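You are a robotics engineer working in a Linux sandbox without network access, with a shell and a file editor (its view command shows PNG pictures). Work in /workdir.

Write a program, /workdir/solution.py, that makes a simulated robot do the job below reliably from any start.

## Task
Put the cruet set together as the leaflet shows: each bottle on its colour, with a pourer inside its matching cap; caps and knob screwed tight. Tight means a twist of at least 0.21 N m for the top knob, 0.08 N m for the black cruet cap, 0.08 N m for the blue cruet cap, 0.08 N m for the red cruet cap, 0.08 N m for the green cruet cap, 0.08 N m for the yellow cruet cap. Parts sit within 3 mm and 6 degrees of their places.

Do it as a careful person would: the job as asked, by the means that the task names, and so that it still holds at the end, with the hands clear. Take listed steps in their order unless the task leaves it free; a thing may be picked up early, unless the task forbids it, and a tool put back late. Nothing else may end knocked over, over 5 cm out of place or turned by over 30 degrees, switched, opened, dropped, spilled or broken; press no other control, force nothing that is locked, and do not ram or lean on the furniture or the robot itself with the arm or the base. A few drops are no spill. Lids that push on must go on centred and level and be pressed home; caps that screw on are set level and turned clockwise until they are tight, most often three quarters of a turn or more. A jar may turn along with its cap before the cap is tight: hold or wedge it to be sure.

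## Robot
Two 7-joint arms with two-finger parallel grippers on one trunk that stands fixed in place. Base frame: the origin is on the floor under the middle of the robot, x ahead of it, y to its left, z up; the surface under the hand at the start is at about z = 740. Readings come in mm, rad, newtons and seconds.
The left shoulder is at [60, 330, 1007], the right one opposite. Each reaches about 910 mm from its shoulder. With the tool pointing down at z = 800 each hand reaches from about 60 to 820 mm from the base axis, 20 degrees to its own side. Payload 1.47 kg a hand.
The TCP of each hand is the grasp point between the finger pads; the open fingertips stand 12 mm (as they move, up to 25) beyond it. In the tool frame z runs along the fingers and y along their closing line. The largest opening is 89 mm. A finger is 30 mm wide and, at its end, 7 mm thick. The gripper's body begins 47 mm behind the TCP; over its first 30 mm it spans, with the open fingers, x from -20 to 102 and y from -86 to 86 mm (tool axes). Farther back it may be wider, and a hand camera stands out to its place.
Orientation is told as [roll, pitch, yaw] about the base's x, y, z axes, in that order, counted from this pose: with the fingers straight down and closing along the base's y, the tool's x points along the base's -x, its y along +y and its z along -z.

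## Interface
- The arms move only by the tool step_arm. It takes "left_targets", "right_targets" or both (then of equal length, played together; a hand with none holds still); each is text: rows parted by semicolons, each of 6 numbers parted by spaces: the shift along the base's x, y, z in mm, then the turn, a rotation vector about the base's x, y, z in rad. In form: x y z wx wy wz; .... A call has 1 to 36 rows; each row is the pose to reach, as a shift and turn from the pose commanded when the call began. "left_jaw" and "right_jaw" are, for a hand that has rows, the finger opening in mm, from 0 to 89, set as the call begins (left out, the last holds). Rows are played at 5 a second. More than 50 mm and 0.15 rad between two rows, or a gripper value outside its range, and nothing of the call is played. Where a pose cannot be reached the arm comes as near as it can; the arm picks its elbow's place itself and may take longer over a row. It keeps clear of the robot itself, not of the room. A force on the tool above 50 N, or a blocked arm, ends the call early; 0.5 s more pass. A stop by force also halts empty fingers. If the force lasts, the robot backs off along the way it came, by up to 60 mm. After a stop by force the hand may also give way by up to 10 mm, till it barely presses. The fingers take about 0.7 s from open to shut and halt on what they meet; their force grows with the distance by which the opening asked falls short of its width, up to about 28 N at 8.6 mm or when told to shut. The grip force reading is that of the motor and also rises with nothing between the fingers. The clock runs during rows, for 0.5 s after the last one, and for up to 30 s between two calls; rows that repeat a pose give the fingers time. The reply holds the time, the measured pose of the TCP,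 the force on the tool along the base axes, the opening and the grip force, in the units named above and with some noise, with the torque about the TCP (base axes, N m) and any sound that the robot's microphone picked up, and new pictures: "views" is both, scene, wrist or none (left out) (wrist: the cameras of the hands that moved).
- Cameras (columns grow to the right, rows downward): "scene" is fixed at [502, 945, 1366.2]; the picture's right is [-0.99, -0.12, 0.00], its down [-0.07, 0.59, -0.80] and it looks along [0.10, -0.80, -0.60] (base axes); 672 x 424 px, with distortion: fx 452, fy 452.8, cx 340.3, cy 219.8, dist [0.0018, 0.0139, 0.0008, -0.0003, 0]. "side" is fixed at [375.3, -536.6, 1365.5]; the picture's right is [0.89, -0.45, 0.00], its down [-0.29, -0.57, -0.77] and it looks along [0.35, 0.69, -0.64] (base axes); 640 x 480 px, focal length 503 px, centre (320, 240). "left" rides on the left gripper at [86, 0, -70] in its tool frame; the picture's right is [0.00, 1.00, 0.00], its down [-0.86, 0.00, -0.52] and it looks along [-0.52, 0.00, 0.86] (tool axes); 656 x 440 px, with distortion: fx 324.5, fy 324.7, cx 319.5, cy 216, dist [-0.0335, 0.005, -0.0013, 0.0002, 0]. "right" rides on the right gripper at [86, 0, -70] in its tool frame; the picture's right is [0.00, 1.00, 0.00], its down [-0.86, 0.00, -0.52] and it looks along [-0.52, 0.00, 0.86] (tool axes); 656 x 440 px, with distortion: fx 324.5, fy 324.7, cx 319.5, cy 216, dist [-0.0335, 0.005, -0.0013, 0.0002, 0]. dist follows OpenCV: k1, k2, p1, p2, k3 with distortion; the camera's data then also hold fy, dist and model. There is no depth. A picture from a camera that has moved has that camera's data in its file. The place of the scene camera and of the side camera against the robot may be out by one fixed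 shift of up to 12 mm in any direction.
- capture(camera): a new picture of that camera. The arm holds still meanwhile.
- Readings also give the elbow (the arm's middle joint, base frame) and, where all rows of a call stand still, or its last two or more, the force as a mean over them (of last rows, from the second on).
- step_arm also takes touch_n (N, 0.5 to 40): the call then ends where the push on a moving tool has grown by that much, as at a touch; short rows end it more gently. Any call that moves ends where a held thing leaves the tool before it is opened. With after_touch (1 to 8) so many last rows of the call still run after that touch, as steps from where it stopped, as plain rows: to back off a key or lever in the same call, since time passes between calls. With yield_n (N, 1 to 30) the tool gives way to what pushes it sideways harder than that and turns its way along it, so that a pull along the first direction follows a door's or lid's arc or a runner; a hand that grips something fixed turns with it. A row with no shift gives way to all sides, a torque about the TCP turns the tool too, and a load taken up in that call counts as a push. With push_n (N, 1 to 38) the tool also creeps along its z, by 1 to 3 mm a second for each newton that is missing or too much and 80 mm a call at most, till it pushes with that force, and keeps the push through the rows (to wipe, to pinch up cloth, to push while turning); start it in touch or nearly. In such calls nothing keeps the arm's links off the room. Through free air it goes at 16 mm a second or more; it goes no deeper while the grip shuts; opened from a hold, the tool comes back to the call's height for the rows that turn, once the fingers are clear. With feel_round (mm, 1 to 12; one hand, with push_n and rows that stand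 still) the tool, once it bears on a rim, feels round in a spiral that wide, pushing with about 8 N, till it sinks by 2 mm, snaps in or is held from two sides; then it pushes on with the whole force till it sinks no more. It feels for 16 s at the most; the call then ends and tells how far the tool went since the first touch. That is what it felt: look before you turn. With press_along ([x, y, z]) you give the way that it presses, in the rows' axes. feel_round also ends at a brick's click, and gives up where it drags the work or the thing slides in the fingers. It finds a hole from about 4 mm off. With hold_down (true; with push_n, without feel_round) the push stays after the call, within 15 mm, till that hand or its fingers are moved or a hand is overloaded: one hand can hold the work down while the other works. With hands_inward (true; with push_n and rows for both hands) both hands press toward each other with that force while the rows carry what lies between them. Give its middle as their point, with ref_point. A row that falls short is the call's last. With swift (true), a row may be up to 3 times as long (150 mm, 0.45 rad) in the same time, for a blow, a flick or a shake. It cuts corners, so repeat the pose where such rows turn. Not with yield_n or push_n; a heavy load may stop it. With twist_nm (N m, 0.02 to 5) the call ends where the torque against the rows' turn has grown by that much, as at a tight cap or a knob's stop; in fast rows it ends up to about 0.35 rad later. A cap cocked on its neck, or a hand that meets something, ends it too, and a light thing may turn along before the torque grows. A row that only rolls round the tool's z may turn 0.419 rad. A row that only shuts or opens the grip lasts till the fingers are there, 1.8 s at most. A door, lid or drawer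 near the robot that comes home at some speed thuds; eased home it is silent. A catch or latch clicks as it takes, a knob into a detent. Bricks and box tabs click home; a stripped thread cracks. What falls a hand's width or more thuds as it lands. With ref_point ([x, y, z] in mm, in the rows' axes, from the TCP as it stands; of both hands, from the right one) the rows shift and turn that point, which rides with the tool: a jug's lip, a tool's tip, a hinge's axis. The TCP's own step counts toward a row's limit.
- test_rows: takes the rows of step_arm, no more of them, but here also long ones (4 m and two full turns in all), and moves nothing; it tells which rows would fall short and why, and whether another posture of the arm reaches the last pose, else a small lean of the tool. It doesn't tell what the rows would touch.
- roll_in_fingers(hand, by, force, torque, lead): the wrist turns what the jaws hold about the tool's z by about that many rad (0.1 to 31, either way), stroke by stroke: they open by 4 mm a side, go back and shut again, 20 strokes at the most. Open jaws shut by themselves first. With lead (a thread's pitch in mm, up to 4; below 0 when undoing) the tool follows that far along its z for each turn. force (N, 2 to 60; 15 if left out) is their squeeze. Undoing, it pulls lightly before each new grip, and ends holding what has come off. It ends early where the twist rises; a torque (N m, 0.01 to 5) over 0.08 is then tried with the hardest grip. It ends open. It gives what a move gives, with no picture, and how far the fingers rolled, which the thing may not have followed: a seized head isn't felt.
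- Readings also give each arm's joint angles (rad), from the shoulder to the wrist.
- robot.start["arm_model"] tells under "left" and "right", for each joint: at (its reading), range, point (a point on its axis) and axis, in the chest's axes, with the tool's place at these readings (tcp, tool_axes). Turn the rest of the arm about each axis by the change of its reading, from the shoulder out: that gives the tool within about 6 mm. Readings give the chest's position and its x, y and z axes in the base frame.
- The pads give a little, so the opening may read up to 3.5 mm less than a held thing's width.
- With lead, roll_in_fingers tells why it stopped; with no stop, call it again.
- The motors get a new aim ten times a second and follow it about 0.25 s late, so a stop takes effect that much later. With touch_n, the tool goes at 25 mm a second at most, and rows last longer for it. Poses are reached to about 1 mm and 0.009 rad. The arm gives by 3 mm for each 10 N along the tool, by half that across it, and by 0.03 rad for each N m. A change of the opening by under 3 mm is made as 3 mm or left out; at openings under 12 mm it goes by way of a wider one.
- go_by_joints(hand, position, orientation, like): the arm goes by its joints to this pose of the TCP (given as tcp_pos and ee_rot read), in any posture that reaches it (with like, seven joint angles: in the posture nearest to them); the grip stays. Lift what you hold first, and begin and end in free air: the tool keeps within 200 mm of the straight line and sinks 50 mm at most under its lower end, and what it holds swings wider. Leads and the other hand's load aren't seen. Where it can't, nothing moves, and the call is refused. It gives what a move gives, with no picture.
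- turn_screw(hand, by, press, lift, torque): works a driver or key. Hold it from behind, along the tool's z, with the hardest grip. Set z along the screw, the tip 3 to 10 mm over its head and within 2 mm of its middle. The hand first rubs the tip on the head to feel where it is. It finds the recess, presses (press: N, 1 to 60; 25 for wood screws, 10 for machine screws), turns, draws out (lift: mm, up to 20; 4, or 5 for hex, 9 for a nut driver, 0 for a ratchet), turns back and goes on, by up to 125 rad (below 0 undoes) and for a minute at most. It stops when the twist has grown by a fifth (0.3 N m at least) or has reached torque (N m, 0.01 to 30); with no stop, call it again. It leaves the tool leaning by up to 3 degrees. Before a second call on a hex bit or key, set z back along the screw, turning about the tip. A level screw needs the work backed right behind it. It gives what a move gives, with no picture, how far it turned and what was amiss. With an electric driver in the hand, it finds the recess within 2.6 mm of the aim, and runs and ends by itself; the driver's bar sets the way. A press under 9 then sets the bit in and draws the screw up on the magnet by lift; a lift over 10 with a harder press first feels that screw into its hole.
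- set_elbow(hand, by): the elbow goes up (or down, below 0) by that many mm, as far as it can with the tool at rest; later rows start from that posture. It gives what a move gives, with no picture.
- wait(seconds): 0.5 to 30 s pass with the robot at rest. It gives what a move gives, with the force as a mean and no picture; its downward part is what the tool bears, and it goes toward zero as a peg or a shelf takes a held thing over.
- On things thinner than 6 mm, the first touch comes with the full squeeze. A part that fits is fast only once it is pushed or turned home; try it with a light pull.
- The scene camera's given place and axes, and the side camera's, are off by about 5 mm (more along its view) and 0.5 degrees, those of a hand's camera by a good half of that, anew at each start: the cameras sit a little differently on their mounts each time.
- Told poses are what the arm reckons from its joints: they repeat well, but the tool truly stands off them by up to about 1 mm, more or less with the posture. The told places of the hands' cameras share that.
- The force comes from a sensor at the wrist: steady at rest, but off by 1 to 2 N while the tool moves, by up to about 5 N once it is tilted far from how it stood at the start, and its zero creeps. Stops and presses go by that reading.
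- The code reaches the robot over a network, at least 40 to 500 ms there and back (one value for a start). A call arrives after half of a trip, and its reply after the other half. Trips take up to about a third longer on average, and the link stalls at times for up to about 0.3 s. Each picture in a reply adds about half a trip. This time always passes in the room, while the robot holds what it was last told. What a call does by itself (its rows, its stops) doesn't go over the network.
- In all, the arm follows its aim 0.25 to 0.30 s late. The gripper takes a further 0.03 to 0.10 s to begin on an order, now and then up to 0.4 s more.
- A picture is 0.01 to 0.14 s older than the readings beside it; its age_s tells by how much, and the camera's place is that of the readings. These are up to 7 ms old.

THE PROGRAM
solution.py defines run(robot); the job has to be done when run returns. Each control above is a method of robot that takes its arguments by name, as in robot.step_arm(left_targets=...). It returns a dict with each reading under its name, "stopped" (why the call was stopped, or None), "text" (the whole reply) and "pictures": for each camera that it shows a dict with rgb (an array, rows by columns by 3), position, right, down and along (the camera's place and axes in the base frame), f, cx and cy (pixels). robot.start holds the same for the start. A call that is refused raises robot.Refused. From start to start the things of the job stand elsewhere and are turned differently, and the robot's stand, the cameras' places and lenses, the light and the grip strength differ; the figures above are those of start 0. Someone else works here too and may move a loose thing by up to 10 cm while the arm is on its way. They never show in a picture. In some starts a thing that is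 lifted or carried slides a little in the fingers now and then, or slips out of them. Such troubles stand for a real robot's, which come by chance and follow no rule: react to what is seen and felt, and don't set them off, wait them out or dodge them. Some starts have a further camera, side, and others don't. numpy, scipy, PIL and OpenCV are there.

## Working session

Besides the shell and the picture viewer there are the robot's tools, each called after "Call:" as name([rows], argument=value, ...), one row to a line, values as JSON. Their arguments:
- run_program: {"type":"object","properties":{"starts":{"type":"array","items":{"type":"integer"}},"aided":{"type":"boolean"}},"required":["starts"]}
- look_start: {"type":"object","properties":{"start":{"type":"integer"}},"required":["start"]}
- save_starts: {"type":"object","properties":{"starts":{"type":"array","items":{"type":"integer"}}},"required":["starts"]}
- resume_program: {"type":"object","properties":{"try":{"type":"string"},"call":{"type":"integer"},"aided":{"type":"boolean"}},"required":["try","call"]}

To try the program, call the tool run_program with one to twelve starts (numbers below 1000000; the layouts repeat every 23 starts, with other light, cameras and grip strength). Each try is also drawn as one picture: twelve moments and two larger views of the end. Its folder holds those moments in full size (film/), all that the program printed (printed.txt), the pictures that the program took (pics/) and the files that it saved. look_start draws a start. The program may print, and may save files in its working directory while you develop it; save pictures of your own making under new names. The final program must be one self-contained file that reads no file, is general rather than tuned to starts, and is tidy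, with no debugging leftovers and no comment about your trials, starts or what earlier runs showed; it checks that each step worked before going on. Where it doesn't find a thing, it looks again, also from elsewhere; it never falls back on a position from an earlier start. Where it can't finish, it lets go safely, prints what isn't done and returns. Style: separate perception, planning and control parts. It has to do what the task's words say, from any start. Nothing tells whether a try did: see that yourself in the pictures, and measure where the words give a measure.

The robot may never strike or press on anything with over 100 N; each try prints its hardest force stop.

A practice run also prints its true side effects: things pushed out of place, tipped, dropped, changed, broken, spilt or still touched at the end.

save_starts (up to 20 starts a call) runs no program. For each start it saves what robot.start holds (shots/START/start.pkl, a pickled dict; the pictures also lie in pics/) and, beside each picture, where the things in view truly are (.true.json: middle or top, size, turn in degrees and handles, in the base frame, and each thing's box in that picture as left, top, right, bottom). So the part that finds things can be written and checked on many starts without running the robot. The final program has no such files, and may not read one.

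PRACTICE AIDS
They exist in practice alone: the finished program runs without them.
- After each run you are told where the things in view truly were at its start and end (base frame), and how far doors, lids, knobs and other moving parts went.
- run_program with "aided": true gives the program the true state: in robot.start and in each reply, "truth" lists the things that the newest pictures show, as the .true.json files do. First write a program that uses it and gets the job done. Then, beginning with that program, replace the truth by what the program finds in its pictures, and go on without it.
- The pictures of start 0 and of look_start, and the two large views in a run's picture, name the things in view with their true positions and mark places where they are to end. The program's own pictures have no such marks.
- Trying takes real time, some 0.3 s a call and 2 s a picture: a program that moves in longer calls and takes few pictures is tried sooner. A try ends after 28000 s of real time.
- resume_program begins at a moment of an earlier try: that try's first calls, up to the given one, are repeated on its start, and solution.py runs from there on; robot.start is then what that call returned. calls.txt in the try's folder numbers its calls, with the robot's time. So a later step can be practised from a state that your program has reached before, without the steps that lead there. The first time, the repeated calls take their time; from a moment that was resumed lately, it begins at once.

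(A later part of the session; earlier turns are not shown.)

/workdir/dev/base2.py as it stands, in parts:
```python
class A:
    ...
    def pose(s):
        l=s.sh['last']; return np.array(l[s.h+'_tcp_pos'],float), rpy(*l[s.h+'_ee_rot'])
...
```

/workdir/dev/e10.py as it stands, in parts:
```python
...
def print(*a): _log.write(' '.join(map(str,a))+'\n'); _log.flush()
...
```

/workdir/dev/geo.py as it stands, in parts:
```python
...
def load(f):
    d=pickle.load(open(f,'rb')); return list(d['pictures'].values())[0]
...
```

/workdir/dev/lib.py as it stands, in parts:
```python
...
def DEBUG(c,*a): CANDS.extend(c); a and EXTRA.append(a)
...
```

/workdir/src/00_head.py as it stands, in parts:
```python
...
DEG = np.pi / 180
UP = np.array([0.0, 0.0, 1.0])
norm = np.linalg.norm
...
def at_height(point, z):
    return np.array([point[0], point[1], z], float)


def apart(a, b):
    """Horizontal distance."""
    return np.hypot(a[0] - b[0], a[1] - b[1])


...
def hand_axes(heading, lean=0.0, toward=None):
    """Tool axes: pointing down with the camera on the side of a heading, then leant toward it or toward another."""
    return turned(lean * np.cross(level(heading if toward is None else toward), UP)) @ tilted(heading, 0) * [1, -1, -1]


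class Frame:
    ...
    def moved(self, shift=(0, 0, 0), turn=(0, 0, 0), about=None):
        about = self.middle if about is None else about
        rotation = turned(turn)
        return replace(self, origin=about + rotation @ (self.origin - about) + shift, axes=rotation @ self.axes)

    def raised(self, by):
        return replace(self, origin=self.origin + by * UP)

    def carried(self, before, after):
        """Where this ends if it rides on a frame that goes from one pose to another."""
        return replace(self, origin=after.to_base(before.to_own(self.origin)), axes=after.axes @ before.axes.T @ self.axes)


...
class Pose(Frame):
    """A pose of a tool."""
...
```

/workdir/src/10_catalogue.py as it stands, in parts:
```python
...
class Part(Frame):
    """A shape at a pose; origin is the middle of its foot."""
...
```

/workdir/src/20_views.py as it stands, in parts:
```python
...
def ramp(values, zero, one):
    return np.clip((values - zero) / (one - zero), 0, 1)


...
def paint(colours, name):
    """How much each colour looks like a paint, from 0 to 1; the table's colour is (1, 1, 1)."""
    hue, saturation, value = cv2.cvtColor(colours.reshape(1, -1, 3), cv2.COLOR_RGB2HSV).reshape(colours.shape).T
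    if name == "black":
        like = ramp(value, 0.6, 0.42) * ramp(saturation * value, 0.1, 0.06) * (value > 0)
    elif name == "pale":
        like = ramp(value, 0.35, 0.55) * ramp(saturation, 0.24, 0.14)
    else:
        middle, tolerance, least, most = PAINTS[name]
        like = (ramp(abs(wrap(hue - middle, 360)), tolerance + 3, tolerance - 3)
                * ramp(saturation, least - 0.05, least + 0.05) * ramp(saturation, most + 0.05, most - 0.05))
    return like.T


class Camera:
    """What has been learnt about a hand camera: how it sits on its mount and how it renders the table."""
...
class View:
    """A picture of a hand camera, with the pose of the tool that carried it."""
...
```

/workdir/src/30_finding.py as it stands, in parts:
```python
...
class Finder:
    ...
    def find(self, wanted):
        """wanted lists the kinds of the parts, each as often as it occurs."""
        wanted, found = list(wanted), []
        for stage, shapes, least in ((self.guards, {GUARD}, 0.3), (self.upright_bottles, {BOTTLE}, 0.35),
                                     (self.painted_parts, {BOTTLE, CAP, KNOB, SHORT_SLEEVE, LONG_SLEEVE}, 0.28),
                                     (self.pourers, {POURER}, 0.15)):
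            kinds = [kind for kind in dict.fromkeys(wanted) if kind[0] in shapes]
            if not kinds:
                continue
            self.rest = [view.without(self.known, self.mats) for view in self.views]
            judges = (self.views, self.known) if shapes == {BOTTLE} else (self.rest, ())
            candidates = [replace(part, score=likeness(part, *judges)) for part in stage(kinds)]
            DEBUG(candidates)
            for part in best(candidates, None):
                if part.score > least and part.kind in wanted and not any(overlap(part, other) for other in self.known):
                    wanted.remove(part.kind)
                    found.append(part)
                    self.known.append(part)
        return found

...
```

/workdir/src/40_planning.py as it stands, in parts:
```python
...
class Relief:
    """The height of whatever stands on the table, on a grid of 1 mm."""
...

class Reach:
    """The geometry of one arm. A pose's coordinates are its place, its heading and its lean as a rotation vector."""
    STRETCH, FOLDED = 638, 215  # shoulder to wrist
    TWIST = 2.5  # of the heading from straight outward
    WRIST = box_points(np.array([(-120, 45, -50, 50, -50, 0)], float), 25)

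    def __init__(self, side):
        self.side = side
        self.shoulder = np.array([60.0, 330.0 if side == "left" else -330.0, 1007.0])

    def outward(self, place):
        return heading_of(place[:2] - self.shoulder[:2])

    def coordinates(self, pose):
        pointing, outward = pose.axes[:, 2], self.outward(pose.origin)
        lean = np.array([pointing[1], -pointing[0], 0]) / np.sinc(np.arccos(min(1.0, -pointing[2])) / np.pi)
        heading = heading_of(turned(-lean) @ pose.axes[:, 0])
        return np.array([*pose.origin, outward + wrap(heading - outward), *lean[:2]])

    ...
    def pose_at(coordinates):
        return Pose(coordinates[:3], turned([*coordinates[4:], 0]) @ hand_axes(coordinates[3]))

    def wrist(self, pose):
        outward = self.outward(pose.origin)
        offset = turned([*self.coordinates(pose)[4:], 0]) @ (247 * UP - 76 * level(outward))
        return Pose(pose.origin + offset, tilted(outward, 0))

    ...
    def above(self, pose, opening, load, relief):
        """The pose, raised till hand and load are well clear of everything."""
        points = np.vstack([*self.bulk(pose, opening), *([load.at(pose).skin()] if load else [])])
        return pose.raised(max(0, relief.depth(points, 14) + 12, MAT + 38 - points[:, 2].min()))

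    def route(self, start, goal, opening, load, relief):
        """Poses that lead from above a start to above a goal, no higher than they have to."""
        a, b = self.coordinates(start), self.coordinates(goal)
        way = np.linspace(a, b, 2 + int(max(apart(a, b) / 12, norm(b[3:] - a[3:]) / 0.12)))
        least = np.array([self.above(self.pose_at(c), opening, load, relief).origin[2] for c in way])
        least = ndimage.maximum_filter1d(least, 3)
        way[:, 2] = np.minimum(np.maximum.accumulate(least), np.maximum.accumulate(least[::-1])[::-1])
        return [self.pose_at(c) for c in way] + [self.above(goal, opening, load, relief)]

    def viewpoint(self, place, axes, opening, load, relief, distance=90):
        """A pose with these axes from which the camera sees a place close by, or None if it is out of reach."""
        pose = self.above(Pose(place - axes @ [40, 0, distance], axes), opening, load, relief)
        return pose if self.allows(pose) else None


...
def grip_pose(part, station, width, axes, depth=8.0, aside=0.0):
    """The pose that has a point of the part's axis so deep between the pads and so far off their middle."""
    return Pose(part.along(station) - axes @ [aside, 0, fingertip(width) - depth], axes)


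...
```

```bash
cd /workdir && cut -c1-210 runs/011_start5/printed.txt | head -70; echo ....; cat dev/e6.py; cut -c1-200 runs/010_start5/printed.txt | head -80
```

```text
jaw left 139.0 [606.0, 260.4, 916.6] [0.007, 0.003, 0.405] F [0.2, 0.1, -0.3] T [-0.01, 0.03, 0.0] w 44.0 0.1 q7 -2.463 
 left 140.8 [605.9, 260.5, 995.6] [0.007, 0.003, 0.405] F [0.1, 0.1, 0.0] T [0.0, 0.01, 0.0] w 44.0 0.0 q7 -2.494 
 left 143.6 [606.5, 261.0, 996.3] [0.01, 0.005, 2.903] F [0.4, 0.0, -0.2] T [0.0, 0.05, 0.0] w 44.0 0.0 q7 -0.073 
ring [591.96853006 203.72284788] 1.3264502315156905
 left 146.7 [665.9, 6.7, 926.0] [0.002, 0.0, -3.135] F [0.0, -0.1, 0.0] T [0.02, -0.01, 0.0] w 44.0 0.0 q7 0.572 
 left 148.8 [664.8, 5.1, 892.1] [0.002, -0.002, -3.135] F [0.3, 0.2, 0.0] T [-0.03, 0.04, 0.0] w 36.1 0.0 q7 0.583 
 left 150.2 [665.4, 5.7, 859.4] [0.002, 0.0, -3.135] F [0.5, 0.1, -0.1] T [-0.01, 0.08, 0.0] w 36.1 0.1 q7 0.586 
jaw left 151.4 [664.9, 4.7, 859.6] [0.002, 0.0, -3.135] F [0.5, 0.5, 0.3] T [-0.04, 0.06, 0.01] w 22.1 23.2 q7 0.588 
 left 152.4 [664.9, 5.0, 924.9] [0.002, -0.002, -3.135] F [0.5, 0.0, -0.7] T [0.01, 0.08, 0.01] w 22.1 22.9 q7 0.572 
 left 156.8 [591.3, 204.0, 911.2] [0.002, 0.0, -1.812] F [0.0, 0.2, -0.5] T [-0.02, 0.01, 0.01] w 22.1 23.0 q7 1.578 
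ins left 162.6 [592.1, 203.7, 865.4] [0.002, 0.0, -1.812] F [0.3, 0.0, 0.2] T [0.01, 0.04, 0.0] w 22.1 23.3 q7 1.597 ["stopped in row 25 (left hand): the force on the tool changed by as much as was asked; the c
   TRUTH cruet stand [606.0, 260.0, 815.0] -14.0 0 [740.0, 890.0]
   TRUTH ring guard [611.0, 257.0, 802.0] 58.0 0 [792.0, 812.0]
   TRUTH black banded cruet [592.0, 204.0, 805.0] -14.0 1 [756.0, 853.0]
   TRUTH black cruet cap [519.0, -100.0, 766.0] -172.0 0 [750.0, 783.0]
jaw left 163.7 [592.1, 203.7, 865.4] [0.002, 0.0, -1.812] F [0.1, 0.0, 0.0] T [0.01, 0.01, 0.0] w 31.9 0.0 q7 1.597 
 left 164.9 [591.8, 204.2, 964.4] [0.002, 0.0, -1.812] F [0.3, 0.2, -0.4] T [-0.02, 0.04, 0.0] w 31.9 0.1 q7 1.583 
   TRUTH cruet stand [606.0, 260.0, 815.0] -14.0 0 [740.0, 890.0]
   TRUTH ring guard [611.0, 257.0, 802.0] 58.0 0 [792.0, 812.0]
   TRUTH black banded cruet [591.0, 204.0, 804.0] -14.0 0 [756.0, 853.0]
   TRUTH black cruet cap [519.0, -100.0, 766.0] -172.0 0 [750.0, 783.0]
 left 168.8 [487.2, 30.6, 820.6] [-0.003, 0.003, -3.142] F [0.3, 0.4, 0.1] T [-0.06, 0.04, 0.0] w 25.2 0.1 q7 0.737 
 left 170.2 [486.4, 30.7, 789.5] [-0.003, 0.003, -3.142] F [0.1, 0.2, -0.2] T [-0.03, 0.02, 0.0] w 25.2 0.0 q7 0.759 
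jaw left 171.2 [487.4, 30.7, 789.5] [-0.003, 0.003, -3.142] F [0.3, 0.2, 0.3] T [-0.01, 0.03, 0.0] w 11.2 22.9 q7 0.757 
 left 172.8 [487.0, 31.0, 960.4] [-0.003, 0.002, -3.14] F [0.5, -0.3, -0.3] T [0.04, 0.07, 0.0] w 11.2 22.9 q7 0.667 
   TRUTH black banded cruet [591.0, 204.0, 804.0] -14.0 0 [756.0, 853.0]
   TRUTH black cruet cap [519.0, -100.0, 766.0] -172.0 0 [750.0, 783.0]
 left 176.1 [590.7, 203.8, 895.7] [0.0, 0.0, -1.817] F [0.0, 0.3, -0.1] T [-0.04, -0.01, -0.01] w 11.2 23.4 q7 1.578 
pourer left 177.4 [591.1, 204.1, 894.4] [0.0, -0.002, -1.817] F [0.4, 0.2, -0.3] T [-0.03, 0.06, 0.0] w 11.2 23.3 q7 1.576 
pourer left 178.6 [591.1, 204.1, 894.5] [0.0, -0.002, -1.817] F [0.2, 0.2, 0.0] T [-0.02, 0.03, 0.0] w 11.2 22.8 q7 1.576 
pourer left 179.8 [591.2, 204.0, 892.5] [0.0, -0.002, -1.817] F [0.2, -0.1, 0.1] T [0.01, 0.03, 0.0] w 11.2 22.6 q7 1.578 
pourer left 181.0 [591.0, 204.1, 891.6] [0.0, -0.002, -1.817] F [0.4, -0.2, 0.1] T [0.03, 0.05, 0.0] w 11.2 22.8 q7 1.578 
pourer left 182.2 [591.1, 204.1, 890.5] [0.0, -0.002, -1.817] F [0.4, -0.1, -0.2] T [0.03, 0.05, 0.0] w 11.2 23.0 q7 1.578 
pourer left 183.4 [591.0, 204.1, 889.3] [0.0, -0.002, -1.817] F [0.2, 0.0, -0.1] T [-0.01, 0.01, 0.0] w 11.2 22.8 q7 1.578 
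pourer left 184.6 [591.0, 204.0, 889.4] [0.0, -0.002, -1.817] F [0.3, 0.2, -0.1] T [-0.03, 0.03, 0.0] w 11.2 22.6 q7 1.578 
pourer left 185.8 [591.1, 204.1, 887.5] [0.0, -0.002, -1.817] F [0.4, -0.2, -0.2] T [0.03, 0.04, -0.01] w 11.2 22.7 q7 1.578 
pourer left 187.0 [591.1, 203.8, 886.5] [0.0, -0.002, -1.817] F [0.1, 0.1, 0.1] T [-0.01, 0.0, 0.0] w 11.2 23.2 q7 1.578 
pourer left 188.2 [591.3, 204.1, 885.3] [0.0, -0.002, -1.817] F [0.1, -0.1, -0.1] T [0.01, 0.01, -0.01] w 11.2 23.1 q7 1.578 
pourer left 189.4 [591.4, 204.1, 885.4] [0.0, -0.002, -1.817] F [0.2, 0.0, 0.1] T [0.0, 0.02, 0.0] w 11.2 22.3 q7 1.578 
pourer left 190.6 [591.3, 204.1, 883.5] [0.0, -0.002, -1.817] F [0.0, 0.2, 0.0] T [-0.02, 0.0, 0.0] w 11.2 22.6 q7 1.578 
pourer left 191.8 [591.2, 204.0, 882.6] [0.0, -0.002, -1.817] F [0.3, 0.1, 0.0] T [-0.02, 0.04, 0.0] w 11.2 23.1 q7 1.578 
pourer left 193.0 [591.3, 204.2, 881.7] [0.0, -0.002, -1.817] F [0.3, 0.3, 0.3] T [-0.04, 0.02, 0.0] w 11.2 23.6 q7 1.578 
pourer left 194.2 [591.4, 204.1, 881.7] [0.002, -0.002, -1.817] F [0.2, -0.2, 2.0] T [0.02, 0.02, 0.0] w 11.2 22.9 q7 1.578 
pourer left 195.4 [591.6, 204.0, 881.6] [0.002, 0.0, -1.817] F [-0.5, 0.2, 3.9] T [-0.01, -0.02, 0.0] w 11.2 23.2 q7 1.578 
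   TRUTH black banded cruet [591.0, 204.0, 804.0] -14.0 0 [756.0, 853.0]
   TRUTH pourer [617.0, 19.0, 763.0] -128.0 0 [750.0, 776.0]
   TRUTH pourer [591.0, 204.0, 855.0] -128.0 0 [842.0, 868.0]
   TRUTH pourer [723.0, 30.0, 763.0] -27.0 0 [750.0, 776.0]
   TRUTH pourer [573.0, -76.0, 763.0] -26.0 0 [750.0, 776.0]
   TRUTH pourer [761.0, 36.0, 763.0] -2.0 0 [750.0, 776.0]
   TRUTH black cruet cap [519.0, -100.0, 766.0] -172.0 0 [750.0, 783.0]
jaw left 196.9 [591.3, 204.1, 881.5] [0.0, -0.002, -1.817] F [0.2, 0.3, 0.0] T [-0.05, 0.03, 0.0] w 21.6 0.0 q7 1.578 
 left 198.1 [591.1, 204.0, 960.2] [0.0, -0.002, -1.817] F [0.0, 0.2, 0.1] T [-0.03, 0.01, 0.0] w 21.6 0.1 q7 1.571 
   TRUTH black banded cruet [591.0, 204.0, 804.0] -14.0 0 [756.0, 853.0]
   TRUTH pourer [617.0, 19.0, 763.0] -128.0 0 [750.0, 776.0]
   TRUTH pourer [591.0, 204.0, 855.0] -128.0 0 [842.0, 868.0]
   TRUTH pourer [723.0, 30.0, 763.0] -27.0 0 [750.0, 776.0]
   TRUTH pourer [573.0, -76.0, 763.0] -26.0 0 [750.0, 776.0]
   TRUTH pourer [761.0, 36.0, 763.0] -2.0 0 [750.0, 776.0]
   TRUTH black cruet cap [519.0, -100.0, 766.0] -172.0 0 [750.0, 783.0]
 left 202.0 [519.1, -100.1, 826.9] [-0.003, 0.004, -3.142] F [0.3, 0.0, -0.3] T [0.01, 0.04, 0.0] w 45.6 0.0 q7 0.902 
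 left 203.4 [519.1, -99.9, 794.0] [-0.003, 0.006, -3.14] F [0.1, 0.1, 0.1] T [-0.02, 0.02, 0.01] w 45.6 0.1 q7 0.911 
jaw left 205.1 [519.0, -99.9, 794.0] [-0.003, 0.006, -3.142] F [0.2, 0.2, 0.1] T [-0.05, 0.02, 0.0] w 30.5 22.6 q7 0.911 
 left 207.5 [519.1, -100.0, 979.5] [-0.003, 0.006, -3.14] F [0.1, 0.5, -0.2] T [-0.07, 0.01, 0.0] w 30.5 22.5 q7 0.869 
 left 210.7 [591.6, 203.9, 918.2] [-0.002, 0.007, -1.815] F [0.2, 0.1, -0.1] T [-0.01, 0.04, 0.0] w 30.5 22.7 q7 1.578 
 left 212.0 [591.4, 203.8, 918.2] [-0.003, 0.003, -0.991] F [0.2, 0.3, -0.3] T [-0.04, 0.02, 0.0] w 30.5 22.8 q7 2.37 
cap left 219.0 [591.1, 203.9, 890.0] [-0.004, 0.004, -0.995] F [0.1, 0.1, 0.5] T [-0.01, 0.06, 0.0] w 30.5 22.6 q7 2.367 ["stopped in row 31 (left hand): the force on the tool changed by as much as was asked; t
   TRUTH black banded cruet [590.0, 204.0, 805.0] -14.0 0 [756.0, 853.0]
   TRUTH black cruet cap [590.0, 204.0, 863.0] -49.0 0 [846.0, 879.0]
turn left 220.3 [591.5, 203.8, 889.6] [-0.002, 0.0, -1.594] F [-0.9, 0.6, 4.8] T [-0.01, 0.07, 0.02] w 30.5 23.1 q7 1.789 
....
def run(robot):
    sh={'last':robot.wait(seconds=0.5)}; a=A(robot,'left',sh)
    p,Q=a.cmd; a.go([((606,260,917),tool(np.arctan2(Q[1,0],Q[0,0]),0))],jaw=40)
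    for i in range(10):
        spin(a,2.4-q7(a),tag='back'); a.jaw(0)
        l=spin(a,-4.8,twist_nm=0.08,push_n=8,tag='turn'); truth(robot,show=['stand','guard','knob'])
        if l['stopped']: break
        a.jaw(40)
    for i in range(24):
        l=spin(a,-0.06,astep=0.03,push_n=20,hold=2,tag='tight')
        if i%4==0: truth(robot,show=['stand','guard','knob'])
    a.jaw(40); truth(robot,show=['stand','guard','knob'])
jaw left 139.0 [606.0, 260.4, 916.6] [0.007, 0.003, 0.405] F [0.2, 0.1, -0.3] T [-0.01, 0.03, 0.0] w 44.0 0.1 q7 -2.463 
 left 140.8 [605.9, 260.5, 995.6] [0.007, 0.003, 0.405] F [0.1, 0.1, 0.0] T [0.0, 0.01, 0.0] w 44.0 0.0 q7 -2.494 
 left 143.6 [606.5, 261.0, 996.3] [0.01, 0.005, 2.903] F [0.4, 0.0, -0.2] T [0.0, 0.05, 0.0] w 44.0 0.0 q7 -0.073 
   TRUTH cruet stand [606.0, 260.0, 815.0] -14.0 0 [740.0, 890.0]
   TRUTH short sleeve [605.0, 260.0, 774.0] -32.0 0 [756.0, 792.0]
   TRUTH long sleeve [605.0, 260.0, 845.0] -107.0 0 [812.0, 878.0]
   TRUTH ring guard [611.0, 257.0, 802.0] 58.0 0 [792.0, 812.0]
   TRUTH black banded cruet [665.0, 5.0, 798.0] -90.0 0 [750.0, 847.0]
   TRUTH pourer [617.0, 19.0, 763.0] -128.0 0 [750.0, 776.0]
   TRUTH blue banded cruet [553.0, 99.0, 798.0] -156.0 0 [750.0, 847.0]
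   TRUTH pourer [487.0, 31.0, 763.0] 155.0 0 [750.0, 776.0]
   TRUTH red banded cruet [701.0, 101.0, 798.0] -54.0 0 [750.0, 847.0]
   TRUTH pourer [723.0, 30.0, 763.0] -27.0 0 [750.0, 776.0]
   TRUTH green banded cruet [565.0, 5.0, 798.0] -90.0 0 [750.0, 847.0]
   TRUTH pourer [573.0, -76.0, 763.0] -26.0 0 [750.0, 776.0]
   TRUTH yellow banded cruet [629.0, 105.0, 798.0] 174.0 0 [750.0, 847.0]
   TRUTH pourer [761.0, 36.0, 763.0] -2.0 0 [750.0, 776.0]
   TRUTH top knob [606.0, 260.0, 897.0] -66.0 0 [884.0, 910.0]
   TRUTH black cruet cap [519.0, -100.0, 766.0] -172.0 0 [750.0, 783.0]
ring [591.96853006 203.72284788] 1.3264502315156905
 left 146.2 [661.8, 15.2, 999.0] [-0.004, 0.002, 3.136] F [-0.2, 0.2, -0.1] T [-0.01, -0.05, 0.0] w 36.1 0.0 q7 0.522 ['left hand out of reach, approached as far as the arm can: row 8 (row 8: the arm 
 left 147.6 [661.3, 14.9, 966.8] [-0.004, 0.004, 3.136] F [0.1, -0.3, -0.5] T [0.05, 0.02, 0.0] w 36.1 0.0 q7 0.532 
jaw left 148.8 [661.4, 15.1, 966.4] [-0.004, 0.004, 3.136] F [0.6, 0.0, 0.0] T [0.0, 0.08, 0.0] w 0.0 17.3 q7 0.532 
 left 149.9 [660.4, 14.8, 1003.1] [0.0, 0.001, 3.136] F [0.2, -0.1, 0.1] T [0.01, 0.02, 0.0] w 0.0 18.1 q7 0.508 ['left hand out of reach, approached as far as the arm can: row 2 (row 2: the arm is st
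 left 153.5 [587.6, 214.9, 913.6] [0.004, 0.0, -1.819] F [0.4, -0.3, -0.1] T [0.05, 0.06, 0.0] w 0.0 17.8 q7 1.506 
ins left 159.2 [587.9, 214.2, 863.3] [0.004, 0.002, -1.819] F [0.0, 0.0, 0.0] T [0.0, 0.0, 0.0] w 0.0 17.8 q7 1.499 
   TRUTH cruet stand [606.0, 260.0, 815.0] -14.0 0 [740.0, 890.0]
   TRUTH ring guard [611.0, 257.0, 802.0] 58.0 0 [792.0, 812.0]
   TRUTH black banded cruet [665.0, 5.0, 798.0] -90.0 0 [750.0, 847.0]
   TRUTH black cruet cap [519.0, -100.0, 766.0] -172.0 0 [750.0, 783.0]
jaw left 160.5 [587.8, 214.1, 864.6] [0.004, 0.002, -1.819] F [0.2, 0.3, -0.2] T [-0.04, 0.04, 0.0] w 31.9 0.1 q7 1.499 
 left 161.7 [587.5, 214.7, 963.7] [0.004, 0.002, -1.819] F [0.2, 0.0, 0.1] T [0.01, 0.03, 0.0] w 31.9 0.1 q7 1.515 
   TRUTH cruet stand [606.0, 260.0, 815.0] -14.0 0 [740.0, 890.0]
   TRUTH ring guard [611.0, 257.0, 802.0] 58.0 0 [792.0, 812.0]
   TRUTH black banded cruet [665.0, 5.0, 798.0] -90.0 0 [750.0, 847.0]
   TRUTH black cruet cap [519.0, -100.0, 766.0] -172.0 0 [750.0, 783.0]
 left 165.7 [483.5, 40.8, 824.3] [0.0, 0.004, 3.138] F [0.2, -0.1, 0.2] T [0.01, 0.02, 0.0] w 24.9 0.0 q7 0.637 
 left 167.1 [483.9, 37.9, 799.8] [0.009, 0.009, 3.135] F [-1.8, -2.5, 9.7] T [-0.14, 0.08, -0.03] w 26.3 1.7 q7 0.639 
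jaw left 168.3 [484.6, 38.6, 800.6] [0.007, 0.011, 3.131] F [-2.2, -0.5, 13.2] T [-0.04, 0.06, -0.01] w 0.0 16.7 q7 0.637 
 left 169.8 [482.8, 41.4, 962.8] [-0.001, 0.002, 3.135] F [0.1, 0.0, -0.4] T [0.01, 0.01, 0.0] w 0.0 16.6 q7 0.609 
   TRUTH black banded cruet [665.0, 5.0, 798.0] -90.0 0 [750.0, 847.0]
   TRUTH black cruet cap [519.0, -100.0, 766.0] -172.0 0 [750.0, 783.0]
 left 173.2 [660.8, 15.5, 898.5] [0.0, 0.004, -1.82] F [0.0, 0.2, 0.0] T [-0.03, 0.01, 0.0] w 0.0 16.9 q7 1.778 
pourer left 174.5 [661.0, 15.6, 898.0] [0.002, 0.004, -1.82] F [0.1, 0.2, -0.1] T [-0.03, 0.02, 0.0] w 0.0 16.8 q7 1.778 
pourer left 175.7 [661.0, 15.7, 897.0] [0.002, 0.004, -1.82] F [0.1, -0.1, -0.2] T [0.02, 0.02, 0.0] w 0.0 16.7 q7 1.778 
pourer left 176.9 [660.8, 15.8, 895.7] [0.002, 0.004, -1.82] F [0.3, -0.1, -0.1] T [0.02, 0.04, 0.0] w 0.0 16.9 q7 1.778 
pourer left 178.1 [660.9, 15.8, 894.8] [0.002, 0.004, -1.82] F [0.3, 0.0, -0.2] T [0.01, 0.03, 0.0] w 0.0 17.1 q7 1.778 
pourer left 179.3 [661.0, 15.7, 893.7] [0.002, 0.004, -1.82] F [0.3, 0.2, 0.0] T [-0.04, 0.05, 0.0] w 0.0 17.0 q7 1.778 
pourer left 180.5 [660.9, 15.9, 892.7] [0.002, 0.004, -1.82] F [0.3, 0.1, 0.2] T [-0.01, 0.04, 0.0] w 0.0 16.8 q7 1.778 
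pourer left 181.7 [660.9, 15.9, 891.8] [0.002, 0.004, -1.82] F [0.2, 0.0, 0.3] T [-0.01, 0.02, 0.0] w 0.0 16.5 q7 1.778 
pourer left 182.9 [660.8, 15.8, 890.6] [0.002, 0.004, -1.82] F [0.1, 0.2, 0.1] T [-0.02, 0.01, 0.0] w 0.0 16.9 q7 1.778 
pourer left 184.1 [661.0, 15.8, 889.5] [0.002, 0.004, -1.82] F [0.1, -0.2, 0.0] T [0.04, 0.01, 0.0] w 0.0 16.0 q7 1.778 
pourer left 185.3 [661.0, 15.8, 888.5] [0.002, 0.004, -1.82] F [0.4, -0.1, 0.3] T [0.01, 0.06, 0.0] w 0.0 17.1 q7 1.778 
pourer left 186.5 [661.0, 15.9, 887.6] [0.002, 0.004, -1.82] F [0.2, 0.1, 0.0] T [-0.01, 0.03, 0.01] w 0.0 16.6 q7 1.778 
pourer left 187.7 [660.7, 15.8, 886.3] [0.002, 0.004, -1.82] F [0.2, 0.1, 0.3] T [-0.01, 0.03, 0.0] w 0.0 16.7 q7 1.778 
pourer left 188.9 [660.8, 15.8, 885.3] [0.002, 0.004, -1.82] F [-0.1, 0.0, 0.2] T [0.0, -0.01, 0.0] w 0.0 17.1 q7 1.778 
pourer left 190.1 [660.9, 15.8, 884.3] [0.002, 0.004, -1.82] F [0.0, 0.2, 0.1] T [-0.03, -0.01, 0.0] w 0.0 16.8 q7 1.778 
pourer left 191.3 [661.0, 16.0, 883.6] [0.002, 0.004, -1.82] F [0.2, 0.0, 0.1] T [0.0, 0.03, 0.0] w 0.0 16.8 q7 1.777 
pourer left 192.5 [660.9, 15.9, 882.6] [0.002, 0.004, -1.82] F [0.1, 0.0, 0.3] T [0.01, 0.02, 0.0] w 0.0 17.1 q7 1.777 
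   TRUTH black banded cruet [665.0, 5.0, 798.0] -90.0 0 [750.0, 847.0]
   TRUTH pourer [617.0, 19.0, 763.0] -128.0 0 [750.0, 776.0]
   TRUTH pourer [488.0, 31.0, 763.0] 156.0 0 [750.0, 776.0]
   TRUTH pourer [723.0, 30.0, 763.0] -27.0 0 [750.0, 776.0]
   TRUTH pourer [573.0, -76.0, 763.0] -26.0 0 [750.0, 776.0]
   TRUTH pourer [761.0, 36.0, 763.0] -2.0 0 [750.0, 776.0]
   TRUTH black cruet cap [519.0, -100.0, 766.0] -172.0 0 [750.0, 783.0]
jaw left 193.6 [660.8, 15.9, 882.7] [0.002, 0.004, -1.82] F [0.1, 0.0, 0.0] T [0.0, 0.02, 0.0] w 22.1 0.0 q7 1.778 
 left 194.6 [660.8, 15.7, 961.1] [0.0, 0.004, -1.82] F [0.3, 0.0, -1.0] T [0.0, 0.05, 0.0] w 22.1 0.0 q7 1.782 
   TRUTH black banded cruet [665.0, 5.0, 798.0] -90.0 0 [750.0, 847.0]
   TRUTH pourer [617.0, 19.0, 763.0] -128.0 0 [750.0, 776.0]
   TRUTH pourer [488.0, 31.0, 763.0] 156.0 0 [750.0, 776.0]
   TRUTH pourer [723.0, 30.0, 763.0] -27.0 0 [750.0, 776.0]
   TRUTH pourer [573.0, -76.0, 763.0] -26.0 0 [750.0, 776.0]
   TRUTH pourer [761.0, 36.0, 763.0] -2.0 0 [750.0, 776.0]
   TRUTH black cruet cap [519.0, -100.0, 766.0] -172.0 0 [750.0, 783.0]
 left 199.1 [515.1, -89.7, 831.5] [0.0, 0.005, 3.14] F [0.2, 0.1, -0.1] T [-0.02, 0.03, 0.0] w 44.8 0.0 q7 0.815 
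 left 200.5 [515.1, -93.5, 803.4] [0.011, 0.01, 3.136] F [-0.7, -1.7, 6.9] T [-0.24, 0.0, -0.02] w 46.5 1.8 q7 0.819 
jaw left 201.9 [517.6, -92.0, 807.9] [0.007, 0.012, 3.137] F [-0.7, 1.2, 13.4] T [0.0, 0.12, -0.03] w 0.0 16.5 q7 0.815 
 left 203.1 [515.1, -89.9, 883.7] [0.0, 0.005, 3.136] F [0.0, 0.2, -0.1] T [-0.03, 0.01, 0.0] w 0.0 18.5 q7 0.803 ['stopped in row 3 (left hand): the held thing left the tool; the commanded pose is no
 left 206.5 [664.3, 5.0, 918.4] [-0.002, 0.002, -1.813] F [0.2, -0.1, -0.1] T [0.01, 0.03, 0.0] w 0.0 18.8 q7 1.791 
```

```bash
cd /workdir && grep -ho "\[['\"]\(stopped\|left hand\|right hand\|left: \|the \|heard\|sound\).*" runs/0{03,04,05,06,07,08,09,10,11,12,13}*/printed.txt | sed 's/[0-9.]\+/N/g' | sort | uniq -c | sort -rn | cut -c1-520 | head -30; python3 -c "
import pickle
s=pickle.load(open('/workdir/shots/1/start.pkl','rb')); print(s.keys()); print(s['text']); import pprint; pprint.pprint(s['arm_model'],width=200,compact=True)"; tail -5 runs/011_start5/printed.txt | cut -c1-300
```

```text
      8 ["stopped in row N (left hand): the force on the tool changed by as much as was asked; the commanded pose now lies on the row's line, as far along as the tool got"]
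      4 ['stopped in row N (left hand): the torque grew by the amount asked; the commanded pose is now the measured one']
      2 ['stopped in row N (left hand): the held thing left the tool; the commanded pose is now the measured one']
      2 ['left hand out of reach, approached as far as the arm can: row N (row N: the arm is stretched; short by N mm and N rad)']
      1 ['the left tool went since the first touch: [N, N, -N]', 'stopped in row N (left hand): it sank and bears again, or is held from two sides; the commanded pose is now the measured one']
      1 ['stopped', 'text', 'taken', 'truth', 'pictures'])
      1 ['left hand out of reach, approached as far as the arm can: row N (row N: joint N at its end (N is at the shoulder); short by N mm and N rad)']
      1 ['heard: thud, thud']
dict_keys(['stopped', 'text', 't', 'left_tcp_pos', 'left_ee_rot', 'left_force', 'left_wrist_torque', 'left_width', 'left_grip_force', 'left_joint angles', 'left_elbow', 'right_tcp_pos', 'right_ee_rot', 'right_force', 'right_wrist_torque', 'right_width', 'right_grip_force', 'right_joint angles', 'right_elbow', 'chest position', 'chest axes', 'pictures', 'arm_model'])
t: 0.0
left_tcp_pos: [435.2, 295.0, 1018.1]
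left_ee_rot: [0.0, 0.0, 0.0]
left_force: [0.0, 0.0, 0.0]
left_wrist_torque: [0.0, 0.0, 0.0]
left_width: 88.9
left_grip_force: 0.2
left_joint angles: [0.955, -0.476, -0.719, 2.225, -0.318, 1.3, -2.759]
left_elbow: [31.1, 430.8, 1286.0]
right_tcp_pos: [451.1, -103.8, 1020.2]
right_ee_rot: [0.0, 0.0, 0.0]
right_force: [0.0, 0.0, 0.0]
right_wrist_torque: [0.0, 0.0, 0.0]
right_width: 88.9
right_grip_force: 0.0
right_joint angles: [0.527, -0.087, -0.003, 1.986, 0.0, 1.244, -2.616]
right_elbow: [83.0, -316.9, 1303.1]
chest position: [-0.1, 0.2, 1007.1]
chest axes: [[1.0, 0.0, 0.0], [0.0, 1.0, 0.0], [0.0, 0.0, 1.0]]
{'left': {'at': [0.95487, -0.47595, -0.71908, 2.22477, -0.31835, 1.3001, -2.75989],
          'axis': [[0.0, 0.0, -1.0], [0.8162, 0.5777, 0.0], [0.2647, -0.374, -0.8889], [0.2759, 0.9126, -0.3018], [-0.8944, 0.3588, 0.2672], [0.3723, 0.9281, -0.0001], [-0.0001, 0.0002, 1.0]],
          'point': [[60.0, 330.0, 0.0], [60.0, 330.0, 0.0], [-17.6, 439.6, 260.4], [31.0, 430.9, 278.5], [364.6, 323.2, 258.0], [364.6, 323.2, 258.0], [435.1, 294.9, 161.0]],
          'range': [[-3.05433, 3.05433], [-2.02458, 2.05949], [-3.05433, 3.05433], [-0.05236, 3.15905], [-3.05433, 3.05433], [-1.65806, 3.10669], [-3.05433, 3.05433]],
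          'slides': [False, False, False, False, False, False, False],
          'tcp': [435.1, 294.9, 11.2],
          'tool_axes': [[-1.0, -0.0002, -0.0001], [-0.0002, 1.0, -0.0002], [0.0001, -0.0002, -1.0]]},
 'right': {'at': [0.52744, -0.08779, -0.00297, 1.98549, -0.00035, 1.24372, -2.61695],
           'axis': [[0.0, 0.0, 1.0], [-0.5033, 0.8641, 0.0], [-0.0758, -0.0441, 0.9961], [-0.5007, 0.8656, 0.0003], [0.8197, 0.4743, -0.3212], [-0.5008, 0.8655, 0.0], [0.0001, 0.0, -1.0]],
           'point': [[60.0, -330.0, 0.0], [60.0, -330.0, 0.0], [37.8, -342.9, 291.9], [83.1, -316.7, 296.5], [385.4, -141.9, 259.9], [385.4, -141.9, 259.9], [451.2, -103.8, 162.9]],
           'range': [[-3.05433, 3.05433], [-2.02458, 2.05949], [-3.05433, 3.05433], [-0.05236, 3.15905], [-3.05433, 3.05433], [-1.65806, 3.10669], [-3.05433, 3.05433]],
           'slides': [False, False, False, False, False, False, False],
           'tcp': [451.2, -103.8, 13.1],
           'tool_axes': [[-1.0, 0.0001, -0.0001], [0.0001, 1.0, 0.0], [0.0001, 0.0, -1.0]]}}
   TRUTH black banded cruet [592.0, 204.0, 805.0] -56.0 0 [756.0, 853.0]
   TRUTH black cruet cap [592.0, 205.0, 857.0] 16.0 0 [841.0, 874.0]
turn left 259.4 [590.6, 204.7, 878.1] [-0.007, 0.005, -3.105] F [-0.8, -0.2, 0.9] T [0.02, 0.09, 0.08] w 30.5 23.2 q7 0.316 ['stopped in row 3 (left hand): the torque grew by the amount asked; the commanded pose is now the measured one']
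   TRUTH black banded cruet [591.0, 204.0, 805.0] -50.0 0 [756.0, 853.0]
   TRUTH black cruet cap [591.0, 204.0, 857.0] 7.0 0 [841.0, 874.0]
```

```bash
cd /workdir && python3 - <<'E'
import re
p='src/30_finding.py'; s=open(p).read(); s=s.replace("            DEBUG(candidates)\n",""); open(p,'w').write(s)
p='src/20_views.py'; s=open(p).read(); s=s.replace('''    elif name == "pale":
        like = ramp(value, 0.35, 0.55) * ramp(saturation, 0.24, 0.14)
''',""); open(p,'w').write(s)
p='src/40_planning.py'; s=open(p).read()
old=s[s.index("    def route(self"):s.index("    def viewpoint(self")]
new='''    def headroom(self, pose):
        """How far a pose can be raised."""
        span = self.wrist(pose).origin - self.shoulder
        return np.sqrt(max(0, (self.STRETCH - 8) ** 2 - span[:2] @ span[:2])) - span[2]

    def line(self, start, goal, step, swing=0.13):
        """Poses that lead straight to a goal, each at most a step and a swing from the last."""
        a, b = self.coordinates(start), self.coordinates(goal)
        count = 1 + int(max(norm(b[:3] - a[:3]) / step, norm(b[3:] - a[3:]) / swing))
        while True:
            poses = [self.pose_at(c) for c in np.linspace(a, b, count + 1)]
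            if all(norm(p.turn_to(q)) <= swing for p, q in zip(poses, poses[1:])):
                return poses[1:]
            count += 1

    def route(self, start, goal, opening, load, relief):
        """Poses that lead from above a start to above a goal. A load is kept low, an empty hand as high as the stand."""
        way = [start, *self.line(start, goal, 10, 0.045)]
        least = np.array([self.above(pose, opening, load, relief).origin[2] for pose in way])
        if not load:
            least = np.maximum(least, [min(CRUISE, pose.origin[2] + self.headroom(pose)) for pose in way])
        index = np.arange(len(way))
        heights = (ndimage.maximum_filter1d(least, 3) - 8 * abs(index - index[:, None])).max(1)
        heights = np.minimum(np.maximum.accumulate(heights), np.maximum.accumulate(heights[::-1])[::-1])
        return [way[i].raised(heights[i] - way[i].origin[2]) for i in [*index[:-1:3], -1]]

'''
s=s.replace(old,new).replace('''class Reach:
''','''CRUISE = TABLE + 205


class Reach:
''')
open(p,'w').write(s)
p='src/00_head.py'; s=open(p).read()
s=s.replace('''    def carried(self, before''','''    def turn_to(self, other):
        return Rotation.from_matrix(other.axes @ self.axes.T).as_rotvec()

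    def carried(self, before''')
open(p,'w').write(s)
E
cat > src/50_arm.py <<'E'
# --------------------------------------------------------------------------------------------
# Control: one arm
# --------------------------------------------------------------------------------------------

class Setback(Exception):
    """A step did not work out."""


class Arm(Reach):
    """Drives one arm and keeps its latest readings; load is the Grasp of what it carries."""
    ZERO_AXES = np.diag([-1.0, 1.0, -1.0])

    def __init__(self, robot, side):
        super().__init__(side)
        self.robot, self.camera, self.load = robot, Camera(), None
        self.read(robot.start)
        self.aim = self.pose

    def read(self, reply):
        position, angles, self.force, self.torque, self.joints = (
            np.array(reply[f"{self.side}_{name}"], float) for name in ("tcp_pos", "ee_rot", "force", "wrist_torque", "joint angles"))
        self.pose = Pose(position, Rotation.from_euler("xyz", angles).as_matrix() @ self.ZERO_AXES)
        self.opening = reply[f"{self.side}_width"]

    def rows(self, poses):
        steps = [(*(pose.origin - self.aim.origin), *self.aim.turn_to(pose)) for pose in poses]
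        return {f"{self.side}_targets": "; ".join(" ".join(f"{value:.4f}" for value in step) for step in steps)}

    def play(self, poses, jaw=None, **stops):
        """Goes through poses, one in each row. Returns whether one of the stops asked for ended it."""
        jaws = {} if jaw is None else {f"{self.side}_jaw": float(np.clip(jaw, 0, 89))}
        for first in range(0, len(poses), 36):
            batch = poses[first:first + 36]
            reply = self.robot.step_arm(**self.rows(batch), **jaws, **stops)
            self.read(reply)
            trouble = reply["stopped"] or ("out of reach" in reply["text"] and "a pose is out of reach")
            if not trouble:
                self.aim = batch[-1]
                continue
            way = batch[-1].origin - self.aim.origin
            share = (self.pose.origin - self.aim.origin) @ way / (way @ way + 1e-9)
            self.aim = self.aim.moved(share * way, share * self.aim.turn_to(batch[-1])) if "row's line" in reply["text"] else self.pose
            if "left the tool" in trouble:
                self.load = None
            elif stops and reply["stopped"]:
                return True
            raise Setback(f"{self.side} arm: {trouble}")
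        return False

    def settle(self, share=1.0):
        """In free air: takes the gap between the commanded and the measured pose out of the next moves."""
        self.aim = self.aim.moved(share * (self.pose.origin - self.aim.origin), share * self.aim.turn_to(self.pose))

    def glide(self, goal, step=35, swing=0.13, rest=1, **options):
        """Goes straight to a pose, by a step and a swing a row. Returns whether a stop ended it."""
        return self.play(self.line(self.aim, goal, step, swing) + [goal] * rest, **options)

    def grip(self, opening):
        self.play([self.aim], jaw=opening)

    def travel(self, goal, relief, opening=None):
        """Goes up and across, to end high above a goal."""
        way = self.route(self.aim, goal, max(self.opening, opening or 0), self.load, relief)
        self.glide(way[0], 25, rest=0)
        self.play(way[1:] + way[-1:], jaw=opening)
        self.settle(0.4)

    def home(self):
        """Takes up the posture from which the hand can turn equally far both ways."""
        self.read(self.robot.go_by_joints(hand=self.side, position=[430.0, self.shoulder[1], 980.0],
                                          orientation=[0.0, 0.0, np.pi], like=[0.0, 0.0, 0.0, 2.0, 0.0, 1.3, 0.0]))
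        self.aim = self.pose

    def park(self, relief):
        place = np.array([330, 520 * np.sign(self.shoulder[1]), 950])
        if apart(self.pose.origin, place) > 10:
            self.travel(Pose(place, hand_axes(self.outward(place))), relief)

    def look(self):
        picture = self.robot.capture(camera=self.side)["pictures"][self.side]
        return View(picture, self.pose.origin, self.pose.axes, self.opening, self.camera)


E
cat > dev/tail.py <<'E'

# ---- dev tail ----
import pickle as _pk, time as _tm, builtins as _bi, traceback as _tb
np.set_printoptions(precision=1, suppress=True, linewidth=200)
_log = open('log.txt', 'w'); _ncall = [0]; _T = [0.0]; _TRUTH = {}; _nview = [0]
def LOG(*a): _log.write('[%d %.0f] ' % (_ncall[0], _T[0]) + ' '.join(map(str, a)) + '\n'); _log.flush()
def print(*a): LOG('PRINT', *a); _bi.print(*a)
def brief(p): return p and '%s(%.1f,%.1f,%.1f t%.0f h%.1f s%.2f)' % (p.name, *p.origin, p.tilt / DEG, p.heading / DEG, p.score)
class _Spy:
    def __init__(s, r): s.r = r; s.start = r.start; s.Refused = r.Refused
    def __getattr__(s, n):
        f = getattr(s.r, n)
        def g(**k):
            try: l = f(**k)
            except s.r.Refused as e: _ncall[0] += 1; LOG('  REFUSED', n, e); raise
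            _ncall[0] += 1; _T[0] = l.get('t', _T[0])
            if n == 'capture': s.truth = l.get('truth'); return l
            extra = [x for x in l['text'].split('\n') if not x.startswith(('t:', 'left_', 'right_', 'chest'))]
            for h in ('left', 'right'):
                if (h + '_targets' in k or k.get('hand') == h) and h + '_tcp_pos' in l:
                    o = {a: b for a, b in k.items() if 'targets' not in a}
                    LOG('  .', h[0], k.get(h + '_targets', '').count(';') + 1, o or '', l[h + '_tcp_pos'], l[h + '_ee_rot'], 'F', l[h + '_force'], 'T', l[h + '_wrist_torque'], 'w', l[h + '_width'], 'q', ' '.join('%.1f' % x for x in l[h + '_joint angles']), extra or '')
            if n == 'test_rows': LOG('  . test', l['text'][:300])
            return l
        return g
def truth(robot, cam='scene', show=()):
    T = {}
    for t in robot.capture(camera=cam).get('truth') or []:
        T.setdefault(t['name'], []).append(t)
        if any(k in t['name'] for k in show): LOG('   TRUTH', t['name'], t['centre'], t['yaw'], t['tilt'], t['foot_top_z'])
    return T
_look = Arm.look
def _look2(s):
    v = _look(s); v.n = _nview[0]; _nview[0] += 1
    d = dict(v.picture); d['rgb'] = cv2.imencode('.png', d['rgb'])[1]
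    d.update(hand=s.side, tcp=v.tcp, axes=v.tool_axes, width=v.opening, truth=getattr(s.robot, 'truth', None), call=_ncall[0], cam=dict(vars(s.camera)))
    with open('views.pkl', 'ab') as f: _pk.dump(d, f)
    LOG('  . view', v.n)
    return v
Arm.look = _look2
_run = run
def run(robot):
    t0 = _tm.process_time()
    try: _run(_Spy(robot))
    except Exception: print(_tb.format_exc()[-900:])
    LOG('END cpu %.0f' % (_tm.process_time() - t0))
E
cat > dev/x1.py <<'E'
def run(robot):
    L,R=Arm(robot,'left'),Arm(robot,'right'); L.home(); R.home()
    T=truth(robot,show=['stand']); c=np.array(T['cruet stand'][0]['centre']); stand=Part(STAND,at_height(c,TABLE)); rel=Relief([stand])
    R.park(rel)
    for p in (Pose(np.array([900,330,980.]),hand_axes(0)),Pose(np.array([500,330,980.]),hand_axes(0)),Pose(np.array([500,330,900.]),hand_axes(2.4,50*DEG))):
        r=robot.test_rows(**L.rows([L.aim.raised(10),p])); LOG({k:v for k,v in r.items()})
    g=grip_pose(stand,132,8,hand_axes(0))
    L.travel(g,rel,30); L.glide(g); L.grip(0)
    L.glide(g.moved((-150,0,0)),10); truth(robot,show=['stand'])
    L.glide(L.aim.moved(turn=UP*1.5)); truth(robot,show=['stand'])
    L.grip(30); L.park(rel)
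E
cat > dev/mk.sh <<'E'
#!/bin/sh
# mk.sh [extra files] : builds solution.py with the dev tail
cd /workdir; cat src/*.py "$@" dev/tail.py > solution.py; python3 -m py_compile solution.py
E
chmod +x dev/mk.sh; dev/mk.sh dev/x1.py
```

```text
(no output)
```

Call:
run_program(starts=[5], aided=true)

```text
start 5: the program ran to its end; ended at 31 s after 19 calls; force stops 0; side effects: none; picture: runs/016_start5/film.png
truly, at the start (base frame, mm): cruet stand middle [608.0, 261.0, 815.0], turned -5.0 degrees; short sleeve middle [505.0, 508.0, 768.0], turned -41.0 degrees; long sleeve middle [569.0, 635.0, 773.0], turned -96.0 degrees; ring guard middle [634.0, 493.0, 760.0], turned 90.0 degrees; black banded cruet middle [665.0, 5.0, 798.0], turned -90.0 degrees; pourer middle [617.0, 19.0, 763.0], turned -128.0 degrees; blue banded cruet middle [553.0, 99.0, 798.0], turned -156.0 degrees; pourer middle [487.0, 31.0, 763.0], turned 155.0 degrees; red banded cruet middle [701.0, 101.0, 798.0], turned -54.0 degrees; pourer middle [723.0, 30.0, 763.0], turned -27.0 degrees; green banded cruet middle [565.0, 5.0, 798.0], turned -90.0 degrees; pourer middle [573.0, -76.0, 763.0], turned -26.0 degrees; yellow banded cruet middle [629.0, 105.0, 798.0], turned 174.0 degrees; pourer middle [761.0, 36.0, 763.0], turned -2.0 degrees; top knob middle [510.0, 425.0, 763.0], turned 90.0 degrees; black cruet cap middle [519.0, -100.0, 766.0], turned -172.0 degrees
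truly, at the end (base frame, mm): cruet stand middle [458.0, 263.0, 815.0], turned 75.0 degrees; short sleeve middle [505.0, 508.0, 768.0], turned -41.0 degrees; long sleeve middle [569.0, 635.0, 773.0], turned -96.0 degrees; ring guard middle [634.0, 493.0, 760.0], turned 90.0 degrees; black banded cruet middle [665.0, 5.0, 798.0], turned -90.0 degrees; pourer middle [617.0, 19.0, 763.0], turned -128.0 degrees; blue banded cruet middle [553.0, 99.0, 798.0], turned -156.0 degrees; pourer middle [487.0, 31.0, 763.0], turned 155.0 degrees; red banded cruet middle [701.0, 101.0, 798.0], turned -54.0 degrees; pourer middle [723.0, 30.0, 763.0], turned -27.0 degrees; green banded cruet middle [565.0, 5.0, 798.0], turned -90.0 degrees; pourer middle [573.0, -76.0, 763.0], turned -26.0 degrees; yellow banded cruet middle [629.0, 105.0, 798.0], turned 174.0 degrees; pourer middle [761.0, 36.0, 763.0], turned -2.0 degrees; top knob middle [510.0, 425.0, 763.0], turned 90.0 degrees; black cruet cap middle [519.0, -100.0, 766.0], turned -172.0 degrees
```

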